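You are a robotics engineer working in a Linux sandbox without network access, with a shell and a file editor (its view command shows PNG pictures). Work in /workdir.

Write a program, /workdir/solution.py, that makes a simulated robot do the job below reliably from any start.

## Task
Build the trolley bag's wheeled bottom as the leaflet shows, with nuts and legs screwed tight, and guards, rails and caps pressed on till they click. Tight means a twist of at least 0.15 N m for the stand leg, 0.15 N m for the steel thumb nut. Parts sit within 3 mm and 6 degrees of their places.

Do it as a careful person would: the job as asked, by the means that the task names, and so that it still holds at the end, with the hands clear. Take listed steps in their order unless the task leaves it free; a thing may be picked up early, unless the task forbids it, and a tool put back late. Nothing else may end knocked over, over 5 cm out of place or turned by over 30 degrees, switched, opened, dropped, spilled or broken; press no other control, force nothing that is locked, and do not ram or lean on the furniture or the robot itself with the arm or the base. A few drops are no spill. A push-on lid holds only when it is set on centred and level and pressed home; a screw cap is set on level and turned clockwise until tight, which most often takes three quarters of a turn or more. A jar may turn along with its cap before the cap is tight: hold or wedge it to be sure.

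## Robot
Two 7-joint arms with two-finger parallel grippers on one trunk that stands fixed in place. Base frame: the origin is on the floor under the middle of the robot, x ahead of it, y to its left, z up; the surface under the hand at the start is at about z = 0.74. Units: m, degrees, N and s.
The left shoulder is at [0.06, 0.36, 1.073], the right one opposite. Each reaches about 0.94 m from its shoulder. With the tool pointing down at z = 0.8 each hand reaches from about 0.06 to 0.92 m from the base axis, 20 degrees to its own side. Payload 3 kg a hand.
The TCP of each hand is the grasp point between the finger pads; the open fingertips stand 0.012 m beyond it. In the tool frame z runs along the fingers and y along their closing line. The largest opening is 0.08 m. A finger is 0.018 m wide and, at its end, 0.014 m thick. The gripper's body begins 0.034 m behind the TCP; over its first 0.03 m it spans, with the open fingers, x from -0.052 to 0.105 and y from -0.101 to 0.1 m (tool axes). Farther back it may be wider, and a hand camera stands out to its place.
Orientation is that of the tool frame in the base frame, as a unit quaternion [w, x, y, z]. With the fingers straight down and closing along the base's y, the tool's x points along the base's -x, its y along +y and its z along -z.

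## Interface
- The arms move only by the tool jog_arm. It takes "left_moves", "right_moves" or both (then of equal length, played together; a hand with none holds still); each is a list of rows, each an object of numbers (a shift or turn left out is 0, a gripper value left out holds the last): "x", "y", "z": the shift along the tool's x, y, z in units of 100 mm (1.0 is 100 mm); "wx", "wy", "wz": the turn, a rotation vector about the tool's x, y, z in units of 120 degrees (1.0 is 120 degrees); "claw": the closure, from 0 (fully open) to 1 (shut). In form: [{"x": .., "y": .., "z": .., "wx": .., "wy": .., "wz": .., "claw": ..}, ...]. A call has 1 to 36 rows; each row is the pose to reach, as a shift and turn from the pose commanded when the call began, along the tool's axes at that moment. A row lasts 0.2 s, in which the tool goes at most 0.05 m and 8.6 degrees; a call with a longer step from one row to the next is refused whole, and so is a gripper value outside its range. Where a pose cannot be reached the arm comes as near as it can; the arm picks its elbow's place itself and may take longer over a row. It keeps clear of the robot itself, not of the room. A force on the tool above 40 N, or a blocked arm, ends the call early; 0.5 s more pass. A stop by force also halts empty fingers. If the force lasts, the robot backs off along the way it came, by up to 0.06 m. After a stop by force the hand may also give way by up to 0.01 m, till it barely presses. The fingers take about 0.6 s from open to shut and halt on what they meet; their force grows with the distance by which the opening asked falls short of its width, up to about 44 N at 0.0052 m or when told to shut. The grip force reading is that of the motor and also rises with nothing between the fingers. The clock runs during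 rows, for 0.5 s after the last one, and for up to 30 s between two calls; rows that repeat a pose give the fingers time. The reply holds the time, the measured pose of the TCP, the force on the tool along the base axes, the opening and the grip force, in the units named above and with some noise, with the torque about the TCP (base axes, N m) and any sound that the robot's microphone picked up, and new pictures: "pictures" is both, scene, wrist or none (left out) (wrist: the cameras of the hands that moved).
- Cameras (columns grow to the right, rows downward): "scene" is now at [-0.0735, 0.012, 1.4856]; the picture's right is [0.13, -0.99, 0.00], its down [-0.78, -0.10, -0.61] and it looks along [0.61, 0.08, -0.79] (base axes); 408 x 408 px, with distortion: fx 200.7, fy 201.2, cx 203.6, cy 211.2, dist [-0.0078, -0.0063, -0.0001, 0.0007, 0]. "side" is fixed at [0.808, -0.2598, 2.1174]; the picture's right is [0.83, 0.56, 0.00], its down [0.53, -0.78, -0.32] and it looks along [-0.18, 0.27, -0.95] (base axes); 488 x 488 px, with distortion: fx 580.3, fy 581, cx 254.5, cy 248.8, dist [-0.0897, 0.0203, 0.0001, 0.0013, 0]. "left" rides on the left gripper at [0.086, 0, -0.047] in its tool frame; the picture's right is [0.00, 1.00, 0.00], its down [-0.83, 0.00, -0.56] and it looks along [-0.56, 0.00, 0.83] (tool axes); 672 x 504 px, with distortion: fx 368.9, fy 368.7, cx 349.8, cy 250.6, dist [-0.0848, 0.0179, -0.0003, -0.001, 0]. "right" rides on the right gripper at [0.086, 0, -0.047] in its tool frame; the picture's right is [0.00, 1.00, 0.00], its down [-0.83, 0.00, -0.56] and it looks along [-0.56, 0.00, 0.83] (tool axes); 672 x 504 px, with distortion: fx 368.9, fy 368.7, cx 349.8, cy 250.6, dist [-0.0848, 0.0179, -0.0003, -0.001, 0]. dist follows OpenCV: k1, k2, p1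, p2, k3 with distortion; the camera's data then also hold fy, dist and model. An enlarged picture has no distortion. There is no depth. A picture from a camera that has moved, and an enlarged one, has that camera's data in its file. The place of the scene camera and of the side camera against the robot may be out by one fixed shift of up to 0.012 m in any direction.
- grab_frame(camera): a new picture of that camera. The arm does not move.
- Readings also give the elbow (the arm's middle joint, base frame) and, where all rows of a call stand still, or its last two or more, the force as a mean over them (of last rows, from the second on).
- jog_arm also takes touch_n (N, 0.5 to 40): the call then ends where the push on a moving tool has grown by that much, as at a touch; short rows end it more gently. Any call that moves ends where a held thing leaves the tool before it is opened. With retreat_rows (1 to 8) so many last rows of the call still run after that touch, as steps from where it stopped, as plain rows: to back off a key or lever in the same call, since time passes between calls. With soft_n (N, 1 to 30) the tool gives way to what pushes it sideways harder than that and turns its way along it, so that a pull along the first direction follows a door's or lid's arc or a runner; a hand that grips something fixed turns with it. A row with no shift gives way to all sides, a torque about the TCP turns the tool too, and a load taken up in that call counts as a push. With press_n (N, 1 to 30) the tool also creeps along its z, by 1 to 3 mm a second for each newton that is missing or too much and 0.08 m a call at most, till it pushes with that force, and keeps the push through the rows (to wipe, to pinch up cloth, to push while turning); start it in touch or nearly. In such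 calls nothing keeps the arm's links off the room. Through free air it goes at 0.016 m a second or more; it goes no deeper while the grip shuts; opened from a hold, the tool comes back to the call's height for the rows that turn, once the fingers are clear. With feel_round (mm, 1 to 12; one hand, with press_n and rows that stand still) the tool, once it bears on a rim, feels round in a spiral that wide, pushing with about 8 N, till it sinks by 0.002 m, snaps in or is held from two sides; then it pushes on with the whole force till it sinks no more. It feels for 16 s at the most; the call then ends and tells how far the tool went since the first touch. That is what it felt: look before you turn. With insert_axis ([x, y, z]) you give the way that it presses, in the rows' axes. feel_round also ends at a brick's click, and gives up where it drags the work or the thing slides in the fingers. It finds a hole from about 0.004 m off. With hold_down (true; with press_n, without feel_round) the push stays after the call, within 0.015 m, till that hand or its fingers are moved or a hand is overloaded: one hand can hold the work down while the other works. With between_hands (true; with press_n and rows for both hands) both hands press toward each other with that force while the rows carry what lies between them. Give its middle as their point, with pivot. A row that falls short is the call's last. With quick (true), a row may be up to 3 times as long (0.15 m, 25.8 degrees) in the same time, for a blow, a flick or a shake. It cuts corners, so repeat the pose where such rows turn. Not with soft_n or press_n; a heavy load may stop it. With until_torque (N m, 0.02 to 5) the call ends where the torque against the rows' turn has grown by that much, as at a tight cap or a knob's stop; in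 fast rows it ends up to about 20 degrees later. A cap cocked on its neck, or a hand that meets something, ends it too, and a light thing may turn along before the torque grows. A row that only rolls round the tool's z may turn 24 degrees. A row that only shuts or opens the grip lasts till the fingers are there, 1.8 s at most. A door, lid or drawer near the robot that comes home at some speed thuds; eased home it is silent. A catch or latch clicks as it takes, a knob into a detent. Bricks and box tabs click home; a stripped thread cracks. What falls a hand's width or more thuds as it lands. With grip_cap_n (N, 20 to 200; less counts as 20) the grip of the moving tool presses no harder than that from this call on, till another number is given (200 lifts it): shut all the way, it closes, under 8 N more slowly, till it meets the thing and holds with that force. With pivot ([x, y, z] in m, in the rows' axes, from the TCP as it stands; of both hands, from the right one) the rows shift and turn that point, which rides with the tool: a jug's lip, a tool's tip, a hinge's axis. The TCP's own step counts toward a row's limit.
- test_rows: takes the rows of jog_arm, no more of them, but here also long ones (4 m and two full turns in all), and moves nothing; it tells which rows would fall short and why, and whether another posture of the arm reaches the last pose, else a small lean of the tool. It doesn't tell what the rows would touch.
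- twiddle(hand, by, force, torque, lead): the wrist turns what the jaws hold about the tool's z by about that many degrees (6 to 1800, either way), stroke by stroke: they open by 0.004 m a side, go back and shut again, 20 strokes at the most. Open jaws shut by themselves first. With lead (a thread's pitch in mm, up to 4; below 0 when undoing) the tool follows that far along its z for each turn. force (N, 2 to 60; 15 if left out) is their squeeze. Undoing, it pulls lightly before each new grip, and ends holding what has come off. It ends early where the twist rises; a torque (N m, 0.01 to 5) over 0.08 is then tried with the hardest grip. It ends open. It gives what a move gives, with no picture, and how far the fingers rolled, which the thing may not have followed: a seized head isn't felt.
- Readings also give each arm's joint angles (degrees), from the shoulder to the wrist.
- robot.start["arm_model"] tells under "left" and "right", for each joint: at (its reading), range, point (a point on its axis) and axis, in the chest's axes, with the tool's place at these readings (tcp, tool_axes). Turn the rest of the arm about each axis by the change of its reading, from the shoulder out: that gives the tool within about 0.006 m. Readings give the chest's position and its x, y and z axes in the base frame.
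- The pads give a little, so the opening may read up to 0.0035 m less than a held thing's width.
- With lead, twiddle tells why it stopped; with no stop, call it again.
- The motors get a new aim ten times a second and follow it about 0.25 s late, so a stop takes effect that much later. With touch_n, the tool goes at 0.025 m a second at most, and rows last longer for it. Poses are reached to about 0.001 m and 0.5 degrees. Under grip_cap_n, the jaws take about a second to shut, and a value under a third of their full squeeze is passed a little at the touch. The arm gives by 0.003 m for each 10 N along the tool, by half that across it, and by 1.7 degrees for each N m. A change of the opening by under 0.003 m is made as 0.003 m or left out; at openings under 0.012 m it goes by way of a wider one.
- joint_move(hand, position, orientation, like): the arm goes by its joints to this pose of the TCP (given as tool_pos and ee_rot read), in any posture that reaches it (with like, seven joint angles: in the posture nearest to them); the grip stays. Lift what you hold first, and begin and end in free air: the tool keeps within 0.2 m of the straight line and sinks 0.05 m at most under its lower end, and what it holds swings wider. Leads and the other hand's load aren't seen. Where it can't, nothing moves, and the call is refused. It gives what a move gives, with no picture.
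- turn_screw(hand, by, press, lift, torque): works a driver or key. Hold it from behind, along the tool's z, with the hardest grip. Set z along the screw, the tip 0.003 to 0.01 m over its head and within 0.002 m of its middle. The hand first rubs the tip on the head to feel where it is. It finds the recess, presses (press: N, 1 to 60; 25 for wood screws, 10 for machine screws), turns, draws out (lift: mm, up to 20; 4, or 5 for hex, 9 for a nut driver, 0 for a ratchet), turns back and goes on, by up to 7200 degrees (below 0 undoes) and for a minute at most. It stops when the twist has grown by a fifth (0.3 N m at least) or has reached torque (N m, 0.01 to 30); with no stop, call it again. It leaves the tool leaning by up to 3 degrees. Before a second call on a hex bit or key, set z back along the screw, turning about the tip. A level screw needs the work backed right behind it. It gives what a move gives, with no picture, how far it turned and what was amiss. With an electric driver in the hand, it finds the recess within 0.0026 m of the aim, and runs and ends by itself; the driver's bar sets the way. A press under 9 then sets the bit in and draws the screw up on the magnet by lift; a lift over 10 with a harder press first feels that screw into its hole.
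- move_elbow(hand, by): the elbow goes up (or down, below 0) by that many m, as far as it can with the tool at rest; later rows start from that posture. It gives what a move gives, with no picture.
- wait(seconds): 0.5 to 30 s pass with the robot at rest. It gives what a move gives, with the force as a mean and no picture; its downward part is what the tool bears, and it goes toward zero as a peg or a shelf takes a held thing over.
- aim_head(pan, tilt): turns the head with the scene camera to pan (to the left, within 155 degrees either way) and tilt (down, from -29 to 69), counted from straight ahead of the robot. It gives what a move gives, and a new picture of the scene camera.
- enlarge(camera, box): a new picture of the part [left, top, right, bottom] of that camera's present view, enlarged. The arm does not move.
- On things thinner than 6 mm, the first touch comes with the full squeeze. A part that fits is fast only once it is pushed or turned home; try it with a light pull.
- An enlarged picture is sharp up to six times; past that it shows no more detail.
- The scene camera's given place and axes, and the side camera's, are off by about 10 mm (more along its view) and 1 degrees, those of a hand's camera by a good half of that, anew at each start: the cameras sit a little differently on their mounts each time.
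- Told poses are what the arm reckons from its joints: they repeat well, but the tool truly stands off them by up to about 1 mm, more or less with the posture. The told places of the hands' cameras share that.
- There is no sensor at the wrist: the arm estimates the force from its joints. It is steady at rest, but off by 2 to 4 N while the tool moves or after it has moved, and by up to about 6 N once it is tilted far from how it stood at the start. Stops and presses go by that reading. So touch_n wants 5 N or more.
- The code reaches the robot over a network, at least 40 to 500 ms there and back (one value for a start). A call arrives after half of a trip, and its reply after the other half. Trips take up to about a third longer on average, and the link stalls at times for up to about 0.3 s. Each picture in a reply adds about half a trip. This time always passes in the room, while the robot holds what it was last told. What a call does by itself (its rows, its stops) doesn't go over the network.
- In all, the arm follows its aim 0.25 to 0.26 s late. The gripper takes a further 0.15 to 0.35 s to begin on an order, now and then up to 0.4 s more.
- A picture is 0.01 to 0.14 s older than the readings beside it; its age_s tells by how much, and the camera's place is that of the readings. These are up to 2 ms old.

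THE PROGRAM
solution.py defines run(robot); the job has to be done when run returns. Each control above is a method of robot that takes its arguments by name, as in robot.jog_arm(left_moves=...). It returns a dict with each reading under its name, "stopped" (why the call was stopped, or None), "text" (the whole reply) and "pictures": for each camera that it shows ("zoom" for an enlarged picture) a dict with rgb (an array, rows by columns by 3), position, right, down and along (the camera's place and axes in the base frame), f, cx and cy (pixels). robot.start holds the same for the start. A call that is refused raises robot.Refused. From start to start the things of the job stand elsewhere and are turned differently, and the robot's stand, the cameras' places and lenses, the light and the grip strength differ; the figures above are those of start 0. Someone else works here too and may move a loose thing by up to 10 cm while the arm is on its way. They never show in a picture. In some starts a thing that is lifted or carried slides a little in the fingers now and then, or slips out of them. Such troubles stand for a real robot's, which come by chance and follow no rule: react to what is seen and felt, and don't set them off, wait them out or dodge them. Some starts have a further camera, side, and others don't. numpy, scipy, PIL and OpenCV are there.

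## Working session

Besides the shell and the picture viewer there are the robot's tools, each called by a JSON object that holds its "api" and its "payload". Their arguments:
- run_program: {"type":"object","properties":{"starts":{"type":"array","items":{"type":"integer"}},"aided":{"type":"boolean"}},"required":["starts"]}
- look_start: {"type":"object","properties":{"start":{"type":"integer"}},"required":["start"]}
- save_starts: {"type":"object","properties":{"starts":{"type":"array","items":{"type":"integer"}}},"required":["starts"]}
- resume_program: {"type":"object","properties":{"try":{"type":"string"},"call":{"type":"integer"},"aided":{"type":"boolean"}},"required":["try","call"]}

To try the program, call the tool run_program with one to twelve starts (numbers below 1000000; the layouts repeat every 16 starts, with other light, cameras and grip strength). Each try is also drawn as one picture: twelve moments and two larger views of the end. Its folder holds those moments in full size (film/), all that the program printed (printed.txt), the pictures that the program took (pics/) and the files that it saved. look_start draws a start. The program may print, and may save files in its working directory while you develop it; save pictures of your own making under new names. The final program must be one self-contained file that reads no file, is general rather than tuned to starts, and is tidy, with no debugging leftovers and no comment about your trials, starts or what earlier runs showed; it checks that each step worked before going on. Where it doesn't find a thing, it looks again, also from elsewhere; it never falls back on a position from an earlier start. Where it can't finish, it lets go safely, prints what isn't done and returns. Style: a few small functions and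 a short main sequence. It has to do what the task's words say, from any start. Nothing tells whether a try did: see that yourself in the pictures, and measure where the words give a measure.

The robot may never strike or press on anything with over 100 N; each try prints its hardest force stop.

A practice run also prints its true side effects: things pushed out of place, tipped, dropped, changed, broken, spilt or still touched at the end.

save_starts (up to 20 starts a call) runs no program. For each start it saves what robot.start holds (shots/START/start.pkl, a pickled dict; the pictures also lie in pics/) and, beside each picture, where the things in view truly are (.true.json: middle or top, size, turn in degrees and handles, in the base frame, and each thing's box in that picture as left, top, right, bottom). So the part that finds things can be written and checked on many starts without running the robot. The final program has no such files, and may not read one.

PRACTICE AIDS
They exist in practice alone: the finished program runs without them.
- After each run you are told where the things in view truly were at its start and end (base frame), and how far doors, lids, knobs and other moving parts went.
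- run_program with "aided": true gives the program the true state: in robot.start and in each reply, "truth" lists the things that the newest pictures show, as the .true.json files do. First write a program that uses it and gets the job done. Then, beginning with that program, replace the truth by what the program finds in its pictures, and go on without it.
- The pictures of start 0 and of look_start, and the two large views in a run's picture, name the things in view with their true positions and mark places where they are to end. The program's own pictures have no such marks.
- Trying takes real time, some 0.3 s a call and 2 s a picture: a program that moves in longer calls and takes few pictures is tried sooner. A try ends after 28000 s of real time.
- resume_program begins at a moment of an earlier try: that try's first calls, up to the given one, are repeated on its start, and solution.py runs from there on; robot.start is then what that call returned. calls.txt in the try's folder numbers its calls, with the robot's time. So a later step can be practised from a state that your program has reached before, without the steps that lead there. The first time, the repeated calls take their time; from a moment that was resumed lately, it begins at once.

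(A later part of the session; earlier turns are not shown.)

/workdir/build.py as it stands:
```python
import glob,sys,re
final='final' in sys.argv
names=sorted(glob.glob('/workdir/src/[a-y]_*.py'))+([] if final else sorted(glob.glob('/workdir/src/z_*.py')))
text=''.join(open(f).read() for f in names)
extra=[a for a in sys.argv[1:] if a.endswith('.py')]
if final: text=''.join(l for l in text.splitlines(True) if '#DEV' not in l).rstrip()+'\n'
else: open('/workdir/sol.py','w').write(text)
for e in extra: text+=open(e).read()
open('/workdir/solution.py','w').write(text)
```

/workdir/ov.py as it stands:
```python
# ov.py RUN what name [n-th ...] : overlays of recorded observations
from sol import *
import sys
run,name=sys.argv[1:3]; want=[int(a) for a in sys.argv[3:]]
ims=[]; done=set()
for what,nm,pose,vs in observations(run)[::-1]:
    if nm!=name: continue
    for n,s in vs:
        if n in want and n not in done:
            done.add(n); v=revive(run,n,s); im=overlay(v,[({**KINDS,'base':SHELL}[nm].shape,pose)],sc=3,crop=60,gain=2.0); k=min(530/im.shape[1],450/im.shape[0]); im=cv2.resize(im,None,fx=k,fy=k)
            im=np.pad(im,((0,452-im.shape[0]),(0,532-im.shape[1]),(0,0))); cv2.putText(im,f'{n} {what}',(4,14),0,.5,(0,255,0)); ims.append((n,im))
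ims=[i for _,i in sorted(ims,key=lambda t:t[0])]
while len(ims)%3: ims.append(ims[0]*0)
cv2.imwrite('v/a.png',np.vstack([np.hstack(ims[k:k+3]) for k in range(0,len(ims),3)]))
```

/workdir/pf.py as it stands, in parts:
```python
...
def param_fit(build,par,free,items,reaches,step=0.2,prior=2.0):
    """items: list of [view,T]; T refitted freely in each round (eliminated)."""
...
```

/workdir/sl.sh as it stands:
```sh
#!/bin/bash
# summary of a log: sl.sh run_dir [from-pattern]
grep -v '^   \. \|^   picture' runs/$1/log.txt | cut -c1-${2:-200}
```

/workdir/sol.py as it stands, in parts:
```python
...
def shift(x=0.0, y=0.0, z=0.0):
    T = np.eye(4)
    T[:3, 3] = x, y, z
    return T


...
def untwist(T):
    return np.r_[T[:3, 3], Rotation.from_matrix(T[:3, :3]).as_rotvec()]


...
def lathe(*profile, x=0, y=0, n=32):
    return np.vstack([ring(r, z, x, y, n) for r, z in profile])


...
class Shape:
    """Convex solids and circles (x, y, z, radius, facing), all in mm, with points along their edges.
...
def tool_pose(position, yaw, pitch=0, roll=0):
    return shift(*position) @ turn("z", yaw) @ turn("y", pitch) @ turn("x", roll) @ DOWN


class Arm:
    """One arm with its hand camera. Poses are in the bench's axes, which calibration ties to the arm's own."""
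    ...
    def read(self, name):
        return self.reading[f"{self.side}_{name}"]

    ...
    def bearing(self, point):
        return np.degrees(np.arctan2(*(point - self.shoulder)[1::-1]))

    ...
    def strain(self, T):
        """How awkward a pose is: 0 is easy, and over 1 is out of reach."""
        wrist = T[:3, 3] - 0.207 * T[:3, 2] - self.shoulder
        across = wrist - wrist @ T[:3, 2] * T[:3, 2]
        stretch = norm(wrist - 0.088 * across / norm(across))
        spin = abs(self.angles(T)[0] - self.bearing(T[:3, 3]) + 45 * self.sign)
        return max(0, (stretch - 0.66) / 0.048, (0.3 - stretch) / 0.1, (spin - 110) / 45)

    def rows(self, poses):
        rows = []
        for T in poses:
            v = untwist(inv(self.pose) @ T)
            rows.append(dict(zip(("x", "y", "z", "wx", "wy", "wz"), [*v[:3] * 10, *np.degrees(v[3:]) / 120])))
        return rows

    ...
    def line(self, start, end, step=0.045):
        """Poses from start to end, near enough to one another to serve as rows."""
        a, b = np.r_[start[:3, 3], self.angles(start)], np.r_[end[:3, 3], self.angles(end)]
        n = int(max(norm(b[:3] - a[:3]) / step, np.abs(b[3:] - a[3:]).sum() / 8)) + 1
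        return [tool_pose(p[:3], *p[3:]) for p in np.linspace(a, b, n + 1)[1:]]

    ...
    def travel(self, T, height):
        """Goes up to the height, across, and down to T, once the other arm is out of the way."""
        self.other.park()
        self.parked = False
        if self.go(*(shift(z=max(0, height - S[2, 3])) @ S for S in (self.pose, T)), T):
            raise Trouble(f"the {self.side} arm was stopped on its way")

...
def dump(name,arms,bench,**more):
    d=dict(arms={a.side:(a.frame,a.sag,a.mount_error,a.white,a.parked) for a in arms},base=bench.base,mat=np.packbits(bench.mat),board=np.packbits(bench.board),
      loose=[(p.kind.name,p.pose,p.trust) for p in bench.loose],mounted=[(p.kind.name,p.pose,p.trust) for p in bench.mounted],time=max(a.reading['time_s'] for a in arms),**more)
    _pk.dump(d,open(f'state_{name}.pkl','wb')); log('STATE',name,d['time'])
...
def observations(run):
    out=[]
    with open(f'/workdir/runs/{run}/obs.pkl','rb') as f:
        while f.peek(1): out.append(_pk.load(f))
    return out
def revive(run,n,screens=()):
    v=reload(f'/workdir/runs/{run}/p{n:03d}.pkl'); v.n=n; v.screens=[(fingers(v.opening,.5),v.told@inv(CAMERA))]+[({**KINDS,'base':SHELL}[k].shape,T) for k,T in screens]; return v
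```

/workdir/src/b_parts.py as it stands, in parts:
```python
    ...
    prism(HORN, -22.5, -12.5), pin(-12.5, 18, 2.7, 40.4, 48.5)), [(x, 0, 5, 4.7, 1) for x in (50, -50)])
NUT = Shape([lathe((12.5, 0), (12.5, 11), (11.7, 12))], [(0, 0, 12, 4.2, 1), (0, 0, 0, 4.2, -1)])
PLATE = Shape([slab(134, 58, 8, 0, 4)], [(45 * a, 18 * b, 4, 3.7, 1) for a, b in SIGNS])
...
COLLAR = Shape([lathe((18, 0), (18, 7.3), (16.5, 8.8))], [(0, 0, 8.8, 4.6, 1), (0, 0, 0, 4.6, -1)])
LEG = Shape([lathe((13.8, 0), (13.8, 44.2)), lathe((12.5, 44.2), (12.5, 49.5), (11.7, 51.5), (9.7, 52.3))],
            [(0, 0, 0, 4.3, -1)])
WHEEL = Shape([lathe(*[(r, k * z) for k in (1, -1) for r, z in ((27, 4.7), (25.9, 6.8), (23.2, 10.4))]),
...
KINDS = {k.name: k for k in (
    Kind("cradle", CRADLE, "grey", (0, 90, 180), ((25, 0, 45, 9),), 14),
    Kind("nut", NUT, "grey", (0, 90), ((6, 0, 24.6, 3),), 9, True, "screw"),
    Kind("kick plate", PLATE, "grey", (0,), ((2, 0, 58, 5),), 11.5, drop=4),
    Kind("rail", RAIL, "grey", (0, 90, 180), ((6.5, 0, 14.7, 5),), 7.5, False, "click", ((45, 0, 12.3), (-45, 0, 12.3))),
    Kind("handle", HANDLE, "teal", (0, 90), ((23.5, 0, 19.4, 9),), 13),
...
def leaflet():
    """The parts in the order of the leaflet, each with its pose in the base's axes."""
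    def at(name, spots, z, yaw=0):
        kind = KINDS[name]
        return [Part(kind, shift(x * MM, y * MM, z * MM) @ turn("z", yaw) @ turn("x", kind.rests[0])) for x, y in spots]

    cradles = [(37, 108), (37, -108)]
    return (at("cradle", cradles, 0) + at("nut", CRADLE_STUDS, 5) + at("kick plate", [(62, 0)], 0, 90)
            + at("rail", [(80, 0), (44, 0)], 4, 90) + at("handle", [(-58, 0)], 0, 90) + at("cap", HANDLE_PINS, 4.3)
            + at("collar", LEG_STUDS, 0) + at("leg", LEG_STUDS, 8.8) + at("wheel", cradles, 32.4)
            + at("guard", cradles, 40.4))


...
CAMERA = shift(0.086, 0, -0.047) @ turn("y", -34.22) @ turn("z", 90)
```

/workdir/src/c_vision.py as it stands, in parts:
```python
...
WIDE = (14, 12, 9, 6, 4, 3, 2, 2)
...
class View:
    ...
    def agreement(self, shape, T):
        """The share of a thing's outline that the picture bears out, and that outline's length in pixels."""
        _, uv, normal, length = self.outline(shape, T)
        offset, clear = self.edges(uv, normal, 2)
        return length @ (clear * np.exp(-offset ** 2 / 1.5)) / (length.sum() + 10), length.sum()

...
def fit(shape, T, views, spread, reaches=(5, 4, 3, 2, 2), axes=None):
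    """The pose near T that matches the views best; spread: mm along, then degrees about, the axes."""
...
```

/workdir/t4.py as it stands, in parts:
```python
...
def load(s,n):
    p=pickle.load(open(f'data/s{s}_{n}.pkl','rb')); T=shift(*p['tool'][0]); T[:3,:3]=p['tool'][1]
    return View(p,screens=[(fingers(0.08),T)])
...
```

View /workdir/v/a.png

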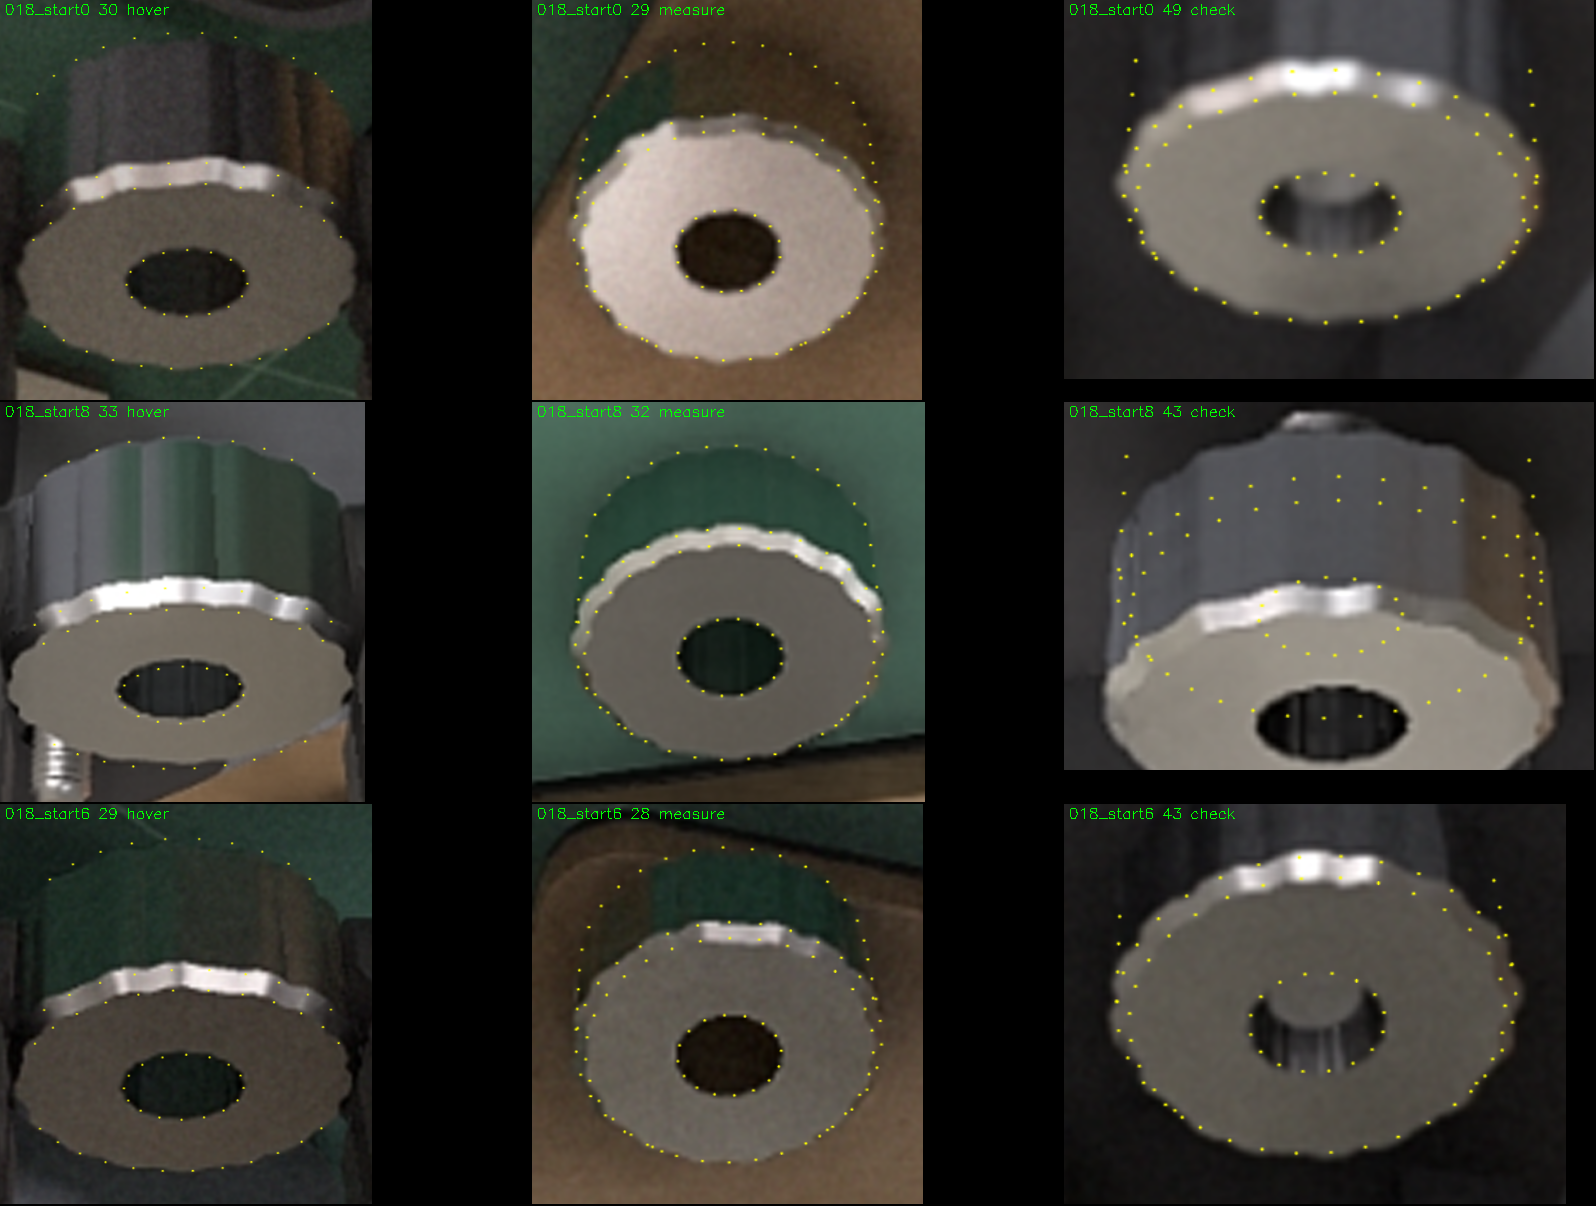

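```bash
cd /workdir && cat > t25.py <<'E'
from pf import *
import sys
RUNS=['018_start0','018_start8','018_start6','018_start13']
def items_for(name,least=0.45,maxn=40):
    out=[]
    for R in RUNS:
        obs=[o for o in observations(R) if o[1]==name]
        for k,o in enumerate(obs):
            if o[0]=='measure' and not(k+1<len(obs) and obs[k+1][0]=='hover') and name!='leg': continue
            vs=[revive(R,n,s) for n,s in o[3]]
            T=fit(KINDS[name].shape,o[2],vs,(2,2,2,2,2,2))
            if min(v.agreement(KINDS[name].shape,T)[0] for v in vs)<least: continue
            out.append((R,o[0],[vs,o[2] if o[0]!='check' else T,(3,3,3,3,3,3)]))
    return out
if __name__=='__main__':
  name=sys.argv[1]
  its=items_for(name,0.45 if name=='nut' else 0.4); print(len(its))
  if name=='nut':
    build=lambda p:Shape([lathe((p['r']-p['c'],0),(p['r'],p['d']),(p['r'],p['h']-p['d']),(p['r']-p['c'],p['h']))],[(0,0,p['h'],p['o'],1),(0,0,0,p['o'],-1)])
    par=dict(r=12.3,c=.9,d=.9,h=12,o=4.2)
  if name=='leg':
    build=lambda p:Shape([lathe((p['r']-p['b'],0),(p['r'],p['b']),(p['r'],p['h']-p['b']),(p['r']-p['b'],p['h'])),lathe((p['f'],p['h']),(p['f'],p['H']-p['c']),(p['f']-.3*p['c'],p['H']-.3*p['c']),(p['f']-p['c'],p['H']))],[(0,0,0,4.3,-1)])
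    par=dict(r=13.5,b=.8,h=44.2,f=12.5,H=52.3,c=2.8)
  use=[i[2] for i in its if i[1]=='measure']
  par=param_fit(build,par,list(par),use,(4,3,3,2,2,2))
  sh=build(par)
  for R,what,(vs,T,_) in its:
    if what=='hover':
        v=vs[0]; tool=v.told@inv(CAMERA); P=fit(sh,T,vs,(1.5,.3,1.5,.3,2,.3),WIDE,tool)
        print(R,what,(untwist(inv(tool)@P@inv(T)@tool)*(1e3,1e3,1e3,57,57,57)).round(1),round(v.agreement(sh,P)[0],2))
    else: print(R,what,[round(v.agreement(sh,T)[0],2) for v in vs],end=' | ')
E
python3 t25.py nut & python3 t25.py leg > v/leg.txt; wait; echo; cat v/leg.txt
```

```text
59
rms 0.78 r=12.29 c=0.64 d=1.17 h=12.84 o=4.07
rms 0.56 r=12.13 c=0.39 d=0.76 h=12.81 o=4.10
rms 0.54 r=12.02 c=0.25 d=0.49 h=12.86 o=4.10
rms 0.43 r=11.95 c=0.18 d=0.34 h=12.88 o=4.11
rms 0.42 r=11.90 c=0.14 d=0.25 h=12.90 o=4.11
rms 0.41 r=11.86 c=0.10 d=0.16 h=12.90 o=4.12
018_start0 measure [0.72, 0.7] | 018_start0 hover [-0.6  0.   1.3  0.  -0.1  0. ] 0.62
018_start0 check [0.35] | 018_start0 measure [0.79, 0.66, 0.62] | 018_start0 hover [-2.6 -0.   1.7  0.1 -0.9 -0. ] 0.69
018_start0 measure [0.74, 0.59, 0.61] | 018_start0 hover [-1.4 -0.   2.   0.  -0.5 -0. ] 0.7
018_start0 check [0.3] | 018_start0 measure [0.78, 0.68, 0.67] | 018_start0 hover [-1.8  0.   1.3  0.  -0.2  0. ] 0.73
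018_start0 check [0.4] | 018_start0 measure [0.81, 0.66, 0.7] | 018_start0 hover [-1.1 -0.   0.8  0.1 -1.2  0. ] 0.75
018_start0 check [0.45] | 018_start8 measure [0.83, 0.79, 0.7] | 018_start8 hover [-1.9 -0.   2.2 -0.1 -0.8 -0. ] 0.71
018_start8 measure [0.61, 0.74, 0.77] | 018_start8 hover [-1.5 -0.1  1.6  0.1  0.2 -0. ] 0.66
018_start8 check [0.39] | 018_start8 measure [0.75, 0.72, 0.65] | 018_start8 hover [-2.7 -0.1  2.8  0.  -0.7 -0. ] 0.75
018_start8 measure [0.67, 0.71] | 018_start8 hover [-0.2 -0.   0.8  0.  -0.5 -0. ] 0.73
018_start8 hover [ 0.6 -0.  -1.   0.1 -0.2  0. ] 0.72
018_start8 hover [-0.2  0.   0.9  0.1 -0.4  0. ] 0.71
018_start8 measure [0.68, 0.68] | 018_start8 hover [-1.8 -0.   2.   0.2 -0.5 -0. ] 0.66
018_start8 hover [-0.9  0.1  0.6  0.1 -0.3 -0. ] 0.78
018_start8 measure [0.85, 0.72, 0.7] | 018_start8 hover [-2.   0.   2.  -0.  -0.7  0. ] 0.73
018_start8 check [0.41] | 018_start8 measure [0.86, 0.74, 0.73] | 018_start8 hover [-2.6 -0.   1.6 -0.  -0.7  0. ] 0.73
018_start6 measure [0.91, 0.69, 0.64] | 018_start6 hover [ 0.1 -0.   1.  -0.2 -0.3 -0. ] 0.65
018_start6 measure [0.89, 0.77, 0.72] | 018_start6 hover [0.1 0.  0.8 0.1 0.1 0. ] 0.65
018_start6 check [0.35] | 018_start6 measure [0.91, 0.68, 0.61] | 018_start6 hover [-0.3 -0.   0.6 -0.1 -0.6 -0. ] 0.68
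018_start6 measure [0.87, 0.74, 0.73] | 018_start6 hover [-1.8  0.1  1.7 -0.  -0.6 -0. ] 0.73
018_start6 check [0.33] | 018_start6 measure [0.88, 0.73, 0.67] | 018_start6 hover [-1.  -0.1  1.8  0.  -1.   0. ] 0.65
018_start6 check [0.32] | 018_start13 measure [0.9, 0.7, 0.72] | 018_start13 hover [-1.  -0.   1.4 -0.  -0.5  0. ] 0.65
018_start13 check [0.3] | 018_start13 measure [0.88, 0.72, 0.56] | 018_start13 hover [-4.3 -0.1  3.5 -0.1  0.   0.1] 0.82
018_start13 measure [0.78, 0.69, 0.64] | 018_start13 hover [-0.6 -0.   0.9  0.  -0.1  0. ] 0.67
018_start13 measure [0.91, 0.66, 0.6] | 018_start13 hover [-1.4 -0.   2.  -0.  -0.7 -0. ] 0.71
018_start13 check [0.32] | 018_start13 measure [0.75, 0.71, 0.62] | 018_start13 hover [-1.7 -0.   1.7  0.2 -0.7  0. ] 0.68
018_start13 check [0.37] | 
28
rms 0.74 r=13.61 b=0.33 h=44.42 f=12.49 H=52.13 c=2.30
rms 0.58 r=13.64 b=0.13 h=44.60 f=12.44 H=51.96 c=1.90
rms 0.50 r=13.66 b=0.02 h=44.71 f=12.40 H=51.90 c=1.69
rms 0.41 r=13.67 b=-0.01 h=44.75 f=12.38 H=51.87 c=1.58
rms 0.41 r=13.67 b=-0.04 h=44.75 f=12.36 H=51.87 c=1.55
rms 0.41 r=13.64 b=-0.11 h=44.69 f=12.35 H=51.84 c=1.55
018_start0 measure [0.71, 0.65] | 018_start0 measure [0.69, 0.58] | 018_start0 measure [0.68, 0.58, 0.56] | 018_start0 hover [ 0.6  0.1  0.1  0.1 -0.8 -0. ] 0.49
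018_start0 check [0.4] | 018_start0 measure [0.69, 0.62] | 018_start0 measure [0.68, 0.62] | 018_start0 measure [0.69, 0.61] | 018_start8 measure [0.73, 0.74] | 018_start8 measure [0.75, 0.75] | 018_start8 measure [0.78, 0.74] | 018_start8 measure [0.74, 0.73] | 018_start8 measure [0.76, 0.77] | 018_start8 measure [0.77, 0.73] | 018_start6 measure [0.86, 0.64] | 018_start6 measure [0.73, 0.68] | 018_start6 measure [0.71, 0.64] | 018_start6 measure [0.83, 0.66] | 018_start6 measure [0.7, 0.65] | 018_start6 measure [0.84, 0.62] | 018_start13 measure [0.58, 0.69] | 018_start13 hover [-1.  -0.1 -0.3 -0.1  1.6 -0.1] 0.63
018_start13 measure [0.68, 0.6] | 018_start13 measure [0.55, 0.61] | 018_start13 hover [ 0.1 -0.1  0.3  0.2 -1.3  0. ] 0.64
018_start13 check [0.49] | 018_start13 measure [0.6, 0.64] | 018_start13 measure [0.68, 0.66] | 
```

```bash
cd /workdir && cat > t26.py <<'E'
from t25 import *
its=items_for('nut',0.45)
hov=[i[2] for i in its if i[1]=='hover']; chk=[i[2] for i in its if i[1]=='check']; mea=[i[2] for i in its if i[1]=='measure']
for r,c,d,h in ((12.5,.8,1,12),(12.4,.9,.9,12),(12.2,.8,.8,12),(12.2,.8,1,12.2),(12.1,.6,1,12),(12.2,.6,1,12),(12.3,.7,1,12),(12.2,.8,1.1,11.8)):
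    sh=Shape([lathe((r-c,0),(r,d),(r,h-d),(r-c,h))],[(0,0,h,4.15,1),(0,0,0,4.15,-1)])
    D=[]
    for vs,T,_ in hov:
        v=vs[0]; tool=v.told@inv(CAMERA); P=fit(sh,T,vs,(1.5,.3,1.5,.3,2,.3),WIDE,tool)
        D.append([*(untwist(inv(tool)@P@inv(T)@tool)*(1e3,1e3,1e3,57,57,57))[[0,2,4]],v.agreement(sh,P)[0]])
    A=[vs[0].agreement(sh,fit(sh,T,vs,(.5,.5,.5,.5,.5,.5),(3,2,2)))[0] for vs,T,_ in chk]
    print(r,c,d,h,np.median(D,0).round(2),np.std(D,0).round(2),np.mean(A).round(2),np.min(A).round(2))
E
python3 t26.py; python3 ov.py 018_start0 leg $(./sl.sh 018_start0 >/dev/null; grep -o 'picture [0-9]* \(over\|hover\|check\) leg' runs/018_start0/log.txt | awk '{print $2}') $(grep -o 'picture [0-9]* inspect leg' runs/018_start0/log.txt | awk '{print $2}' | sed -n '1p;3,4p')
```

```text
12.5 0.8 1 12 [ 0.76 -0.48 -0.05  0.72] [0.73 0.77 0.3  0.04] 0.68 0.59
12.4 0.9 0.9 12 [ 1.16 -0.71 -0.55  0.74] [0.84 0.83 0.3  0.05] 0.68 0.6
12.2 0.8 0.8 12 [ 1.31 -0.75 -0.89  0.7 ] [0.91 0.86 0.32 0.05] 0.62 0.55
12.2 0.8 1 12.2 [ 1.12 -0.46 -0.76  0.71] [0.88 0.86 0.31 0.05] 0.64 0.56
12.1 0.6 1 12 [ 1.15 -0.77 -0.13  0.77] [0.8  0.79 0.32 0.05] 0.63 0.53
12.2 0.6 1 12 [ 0.84 -0.57 -0.02  0.76] [0.7  0.71 0.32 0.05] 0.64 0.55
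12.3 0.7 1 12 [ 0.8  -0.56  0.    0.77] [0.7  0.72 0.32 0.05] 0.66 0.56
12.2 0.8 1.1 11.8 [ 1.82 -1.33 -0.13  0.76] [0.87 0.77 0.34 0.06] 0.61 0.54
```

View /workdir/v/a.png

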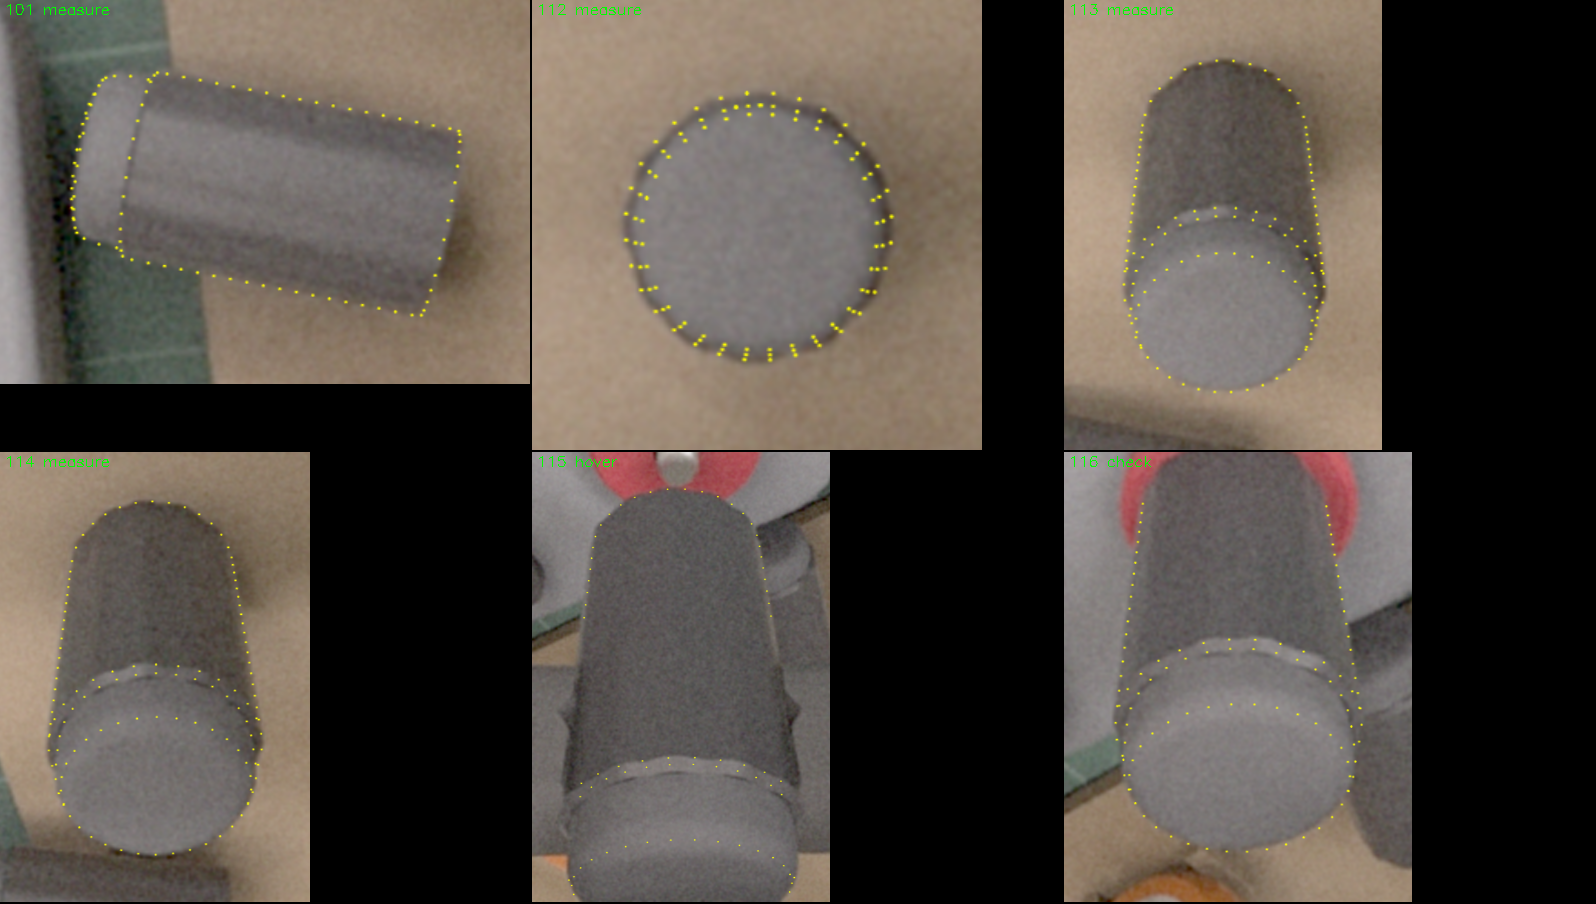

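```bash
cd /workdir && python3 - <<'E'
import re
s=open('src/b_parts.py').read()
s=s.replace("NUT = Shape([lathe((12.5, 0), (12.5, 11), (11.7, 12))], [(0, 0, 12, 4.2, 1), (0, 0, 0, 4.2, -1)])",
"NUT = Shape([lathe((11.8, 0), (12.4, 1), (12.4, 11.1), (11.8, 12.1))], [(0, 0, 12.1, 4.15, 1), (0, 0, 0, 4.15, -1)])")
s=s.replace("""LEG = Shape([lathe((13.8, 0), (13.8, 44.2)), lathe((12.5, 44.2), (12.5, 49.5), (11.7, 51.5), (9.7, 52.3))],
            [(0, 0, 0, 4.3, -1)])""","""LEG = Shape([lathe((13.6, 0), (13.6, 44.5)), lathe((12.4, 44.5), (12.4, 49), (12, 50.5), (10.9, 51.6), (9.4, 52))],
            [(0, 0, 0, 4.3, -1)])""")
s=s.replace('cradles, 32.4)','cradles, 34.6)').replace('cradles, 40.4))','cradles, 41.6))')
open('src/b_parts.py','w').write(s)
E
cat > e1.py <<'E'

def run(robot):
    arm=Arm(robot,'right'); arm.other=Arm(robot,'left'); arm.other.other=arm
    arm.travel(tool_pose((0.5,-0.2,0.95),20),1.0)
    out=[]; first=0
    for x,y in product((0.38,0.5,0.62,0.74),(-0.3,-0.1,0.1,0.25)):
        for dy in (-90,-45,0,45,90,135,180):
            for pitch in (-45,-30,30,50,62):
                p=np.array([x,y,0.79]); T=tool_pose(p,arm.bearing(p)+dy,pitch)
                if arm.strain(T)>1.5: continue
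                path=arm.line(arm.pose,shift(z=.08)@T,0.1); path=path[::-1][::2][::-1]+[T]
                r=robot.test_rows(right_moves=arm.rows(path))
                out.append((x,y,dy,pitch,arm.strain(T),len(path),r['text']))
    _pk.dump(out,open('reach.pkl','wb'))
E
python3 build.py e1.py
```

```text
(no output)
```

{"api": "run_program", "payload": {"starts": [3]}}

```text
start 3: the program ran to its end; ended at 108 s after 431 calls; force stops 0; side effects: none; picture: runs/019_start3/film.png
truly, at the start (base frame, m): wheel cradle middle [0.688, 0.45, 0.772], turned -6.0 degrees; trolley wheel middle [0.74, 0.232, 0.776], turned 2.0 degrees; red leg collar middle [0.479, 0.485, 0.744], turned 162.0 degrees; wheel cradle middle [0.805, 0.339, 0.77], turned -26.0 degrees; trolley wheel middle [0.65, 0.232, 0.776], turned 2.0 degrees; red leg collar middle [0.476, 0.349, 0.752], turned -58.0 degrees; kick plate middle [0.745, -0.235, 0.758], turned -90.0 degrees; teal grab handle middle [0.569, -0.235, 0.762], turned -90.0 degrees; steel thumb nut middle [0.476, -0.402, 0.746], turned 44.0 degrees; steel thumb nut middle [0.702, -0.346, 0.754], turned -142.0 degrees; steel thumb nut middle [0.472, -0.305, 0.754], turned -74.0 degrees; steel thumb nut middle [0.555, -0.367, 0.754], turned -39.0 degrees; red wheel guard middle [0.582, 0.408, 0.752], turned -90.0 degrees; red wheel guard middle [0.588, 0.329, 0.752], turned 92.0 degrees; stand leg middle [0.677, 0.302, 0.762], turned 52.0 degrees; stand leg middle [0.472, 0.289, 0.762], turned 87.0 degrees
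truly, at the end (base frame, m): wheel cradle middle [0.688, 0.45, 0.772], turned -6.0 degrees; trolley wheel middle [0.74, 0.232, 0.776], turned 2.0 degrees; red leg collar middle [0.479, 0.485, 0.744], turned 162.0 degrees; wheel cradle middle [0.805, 0.339, 0.77], turned -26.0 degrees; trolley wheel middle [0.65, 0.232, 0.776], turned 2.0 degrees; red leg collar middle [0.476, 0.349, 0.752], turned -58.0 degrees; kick plate middle [0.745, -0.235, 0.758], turned -90.0 degrees; teal grab handle middle [0.569, -0.235, 0.762], turned -90.0 degrees; steel thumb nut middle [0.476, -0.402, 0.746], turned 44.0 degrees; steel thumb nut middle [0.702, -0.346, 0.754], turned -142.0 degrees; steel thumb nut middle [0.472, -0.305, 0.754], turned -74.0 degrees; steel thumb nut middle [0.555, -0.367, 0.754], turned -39.0 degrees; red wheel guard middle [0.582, 0.408, 0.752], turned -90.0 degrees; red wheel guard middle [0.588, 0.329, 0.752], turned 92.0 degrees; stand leg middle [0.677, 0.302, 0.762], turned 52.0 degrees; stand leg middle [0.472, 0.289, 0.762], turned 87.0 degrees
```

```bash
cd /workdir && python3 - <<'E'
import pickle,collections,re
out=pickle.load(open('runs/019_start3/reach.pkl','rb'))
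c=collections.Counter(re.sub(r'-?[\d.]+','#',o[-1])[:330] for o in out)
for k,v in c.most_common(8): print(v,repr(k))
T=collections.defaultdict(dict)
for x,y,dy,p,s,n,t in out: T[x,y][dy,p]=(s,'short' in t)
print('      '+' '.join(f'{dy:^10}' for dy in (-90,-45,0,45,90,135,180)))
for k,d in T.items():
    print(k,' '.join(''.join(' _' if (dy,p) not in d else ('X' if d[dy,p][1] else '.')+('!' if d[dy,p][0]>1 else ' ') for p in (-45,-30,30,50,62))+'|' for dy in (-90,-45,0,45,90,135,180)))
E
```

```text
379 'every row is in reach'
8 'right hand would fall short: row # (row #: joint # at its end (# is at the shoulder); short by # m and # degrees; no clear posture reaches the last pose from here; it does with the tool turned by [#, #, #] degrees about the base axes)'
8 'right hand would fall short: row # (row #: the arm is stretched; short by # m and # degrees; no clear posture reaches the last pose from here; it does with the tool turned by [#, #, #] degrees about the base axes)'
5 'right hand would fall short: row #, # (row #: joint # at its end (# is at the shoulder); short by # m and # degrees; another posture of the arm reaches the last pose)'
4 'right hand would fall short: row #, # (row #: joint #, # at its end (# is at the shoulder); short by # m and # degrees; another posture of the arm reaches the last pose)'
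4 'right hand would fall short: row #, #, # (row #: joint # at its end (# is at the shoulder); short by # m and # degrees; another posture of the arm reaches the last pose)'
3 'right hand would fall short: row #, # (row #: joint # at its end (# is at the shoulder); short by # m and # degrees; no clear posture reaches the last pose from here; it does with the tool turned by [#, #, #] degrees about the base axes)'
3 'right hand would fall short: row #, #, # (row #: joint #, # at its end (# is at the shoulder); short by # m and # degrees; another posture of the arm reaches the last pose)'
         -90        -45         0          45         90        135        180    
(0.38, -0.3) . . . . . | . . . . . | X . . . . | . . . . . | . . . . . | . . . . . | . . . X X |
(0.38, -0.1) . . . . . | . . . . . | . . . . . | . . . . . | . . . . . | . . . . . | X X . X X |
(0.38, 0.1) . . . . . | . . . . . | . . . . .!| . . . . . | . . . . . | . . . . . | X X X . X |
(0.38, 0.25) . . . . . | . . .  _ _| . . .! _ _| . . .  _ _| . . . . . |  _. . . . |  _X!X . X |
(0.5, -0.3) . . . . . | . . . . . | X . . . . | . . . . . | . . . . . | . . . . . | . . . X X |
(0.5, -0.1) . . . . . | . . . . . | . . . . . | . . . . . | . . . . . | . . . . . | X X . . X |
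(0.5, 0.1) . . . . . | . . . . X!| . . .  _ _| . . . . X!| . . . . . | . . . . . | X!X X . X |
(0.5, 0.25) . . . . .!| . .  _ _ _| . .  _ _ _| . .  _ _ _| . . . . .!|  _ _. . . |  _ _X . X |
(0.62, -0.3) . . . . . | . . . . . | . . . . .!| . . . . . | . . . . . | . . . . . | . . . . X |
(0.62, -0.1) . . . . . | . . . . .!| . . . X! _| . . . . .!| . . . . . | . . . . . | X X . . X |
(0.62, 0.1) . . . . . | . . X! _ _| . .  _ _ _| . . X! _ _| . . . . . |  _X!. . . |  _ _X . X |
(0.62, 0.25)  _ _ _ _ _| . .  _ _ _| . .  _ _ _| . .  _ _ _|  _ _ _ _ _|  _ _. . . |  _ _X X . |
(0.74, -0.3) . . . . . | . . .  _ _| . . .! _ _| . . .  _ _| . . . . . | X!. . . . |  _.!. . X |
(0.74, -0.1) . . . . . | . . X! _ _| . .  _ _ _| . . X! _ _| . . . . . |  _X!. . . |  _ _X . X |
(0.74, 0.1)  _ _ _ _ _| . .  _ _ _| . .  _ _ _| . .  _ _ _|  _ _ _ _ _|  _ _. . . |  _ _X X . |
(0.74, 0.25)  _ _ _ _ _|  _ _ _ _ _|  _ _ _ _ _|  _ _ _ _ _|  _ _ _ _ _|  _ _ _ _ _|  _ _ _X! _|
```

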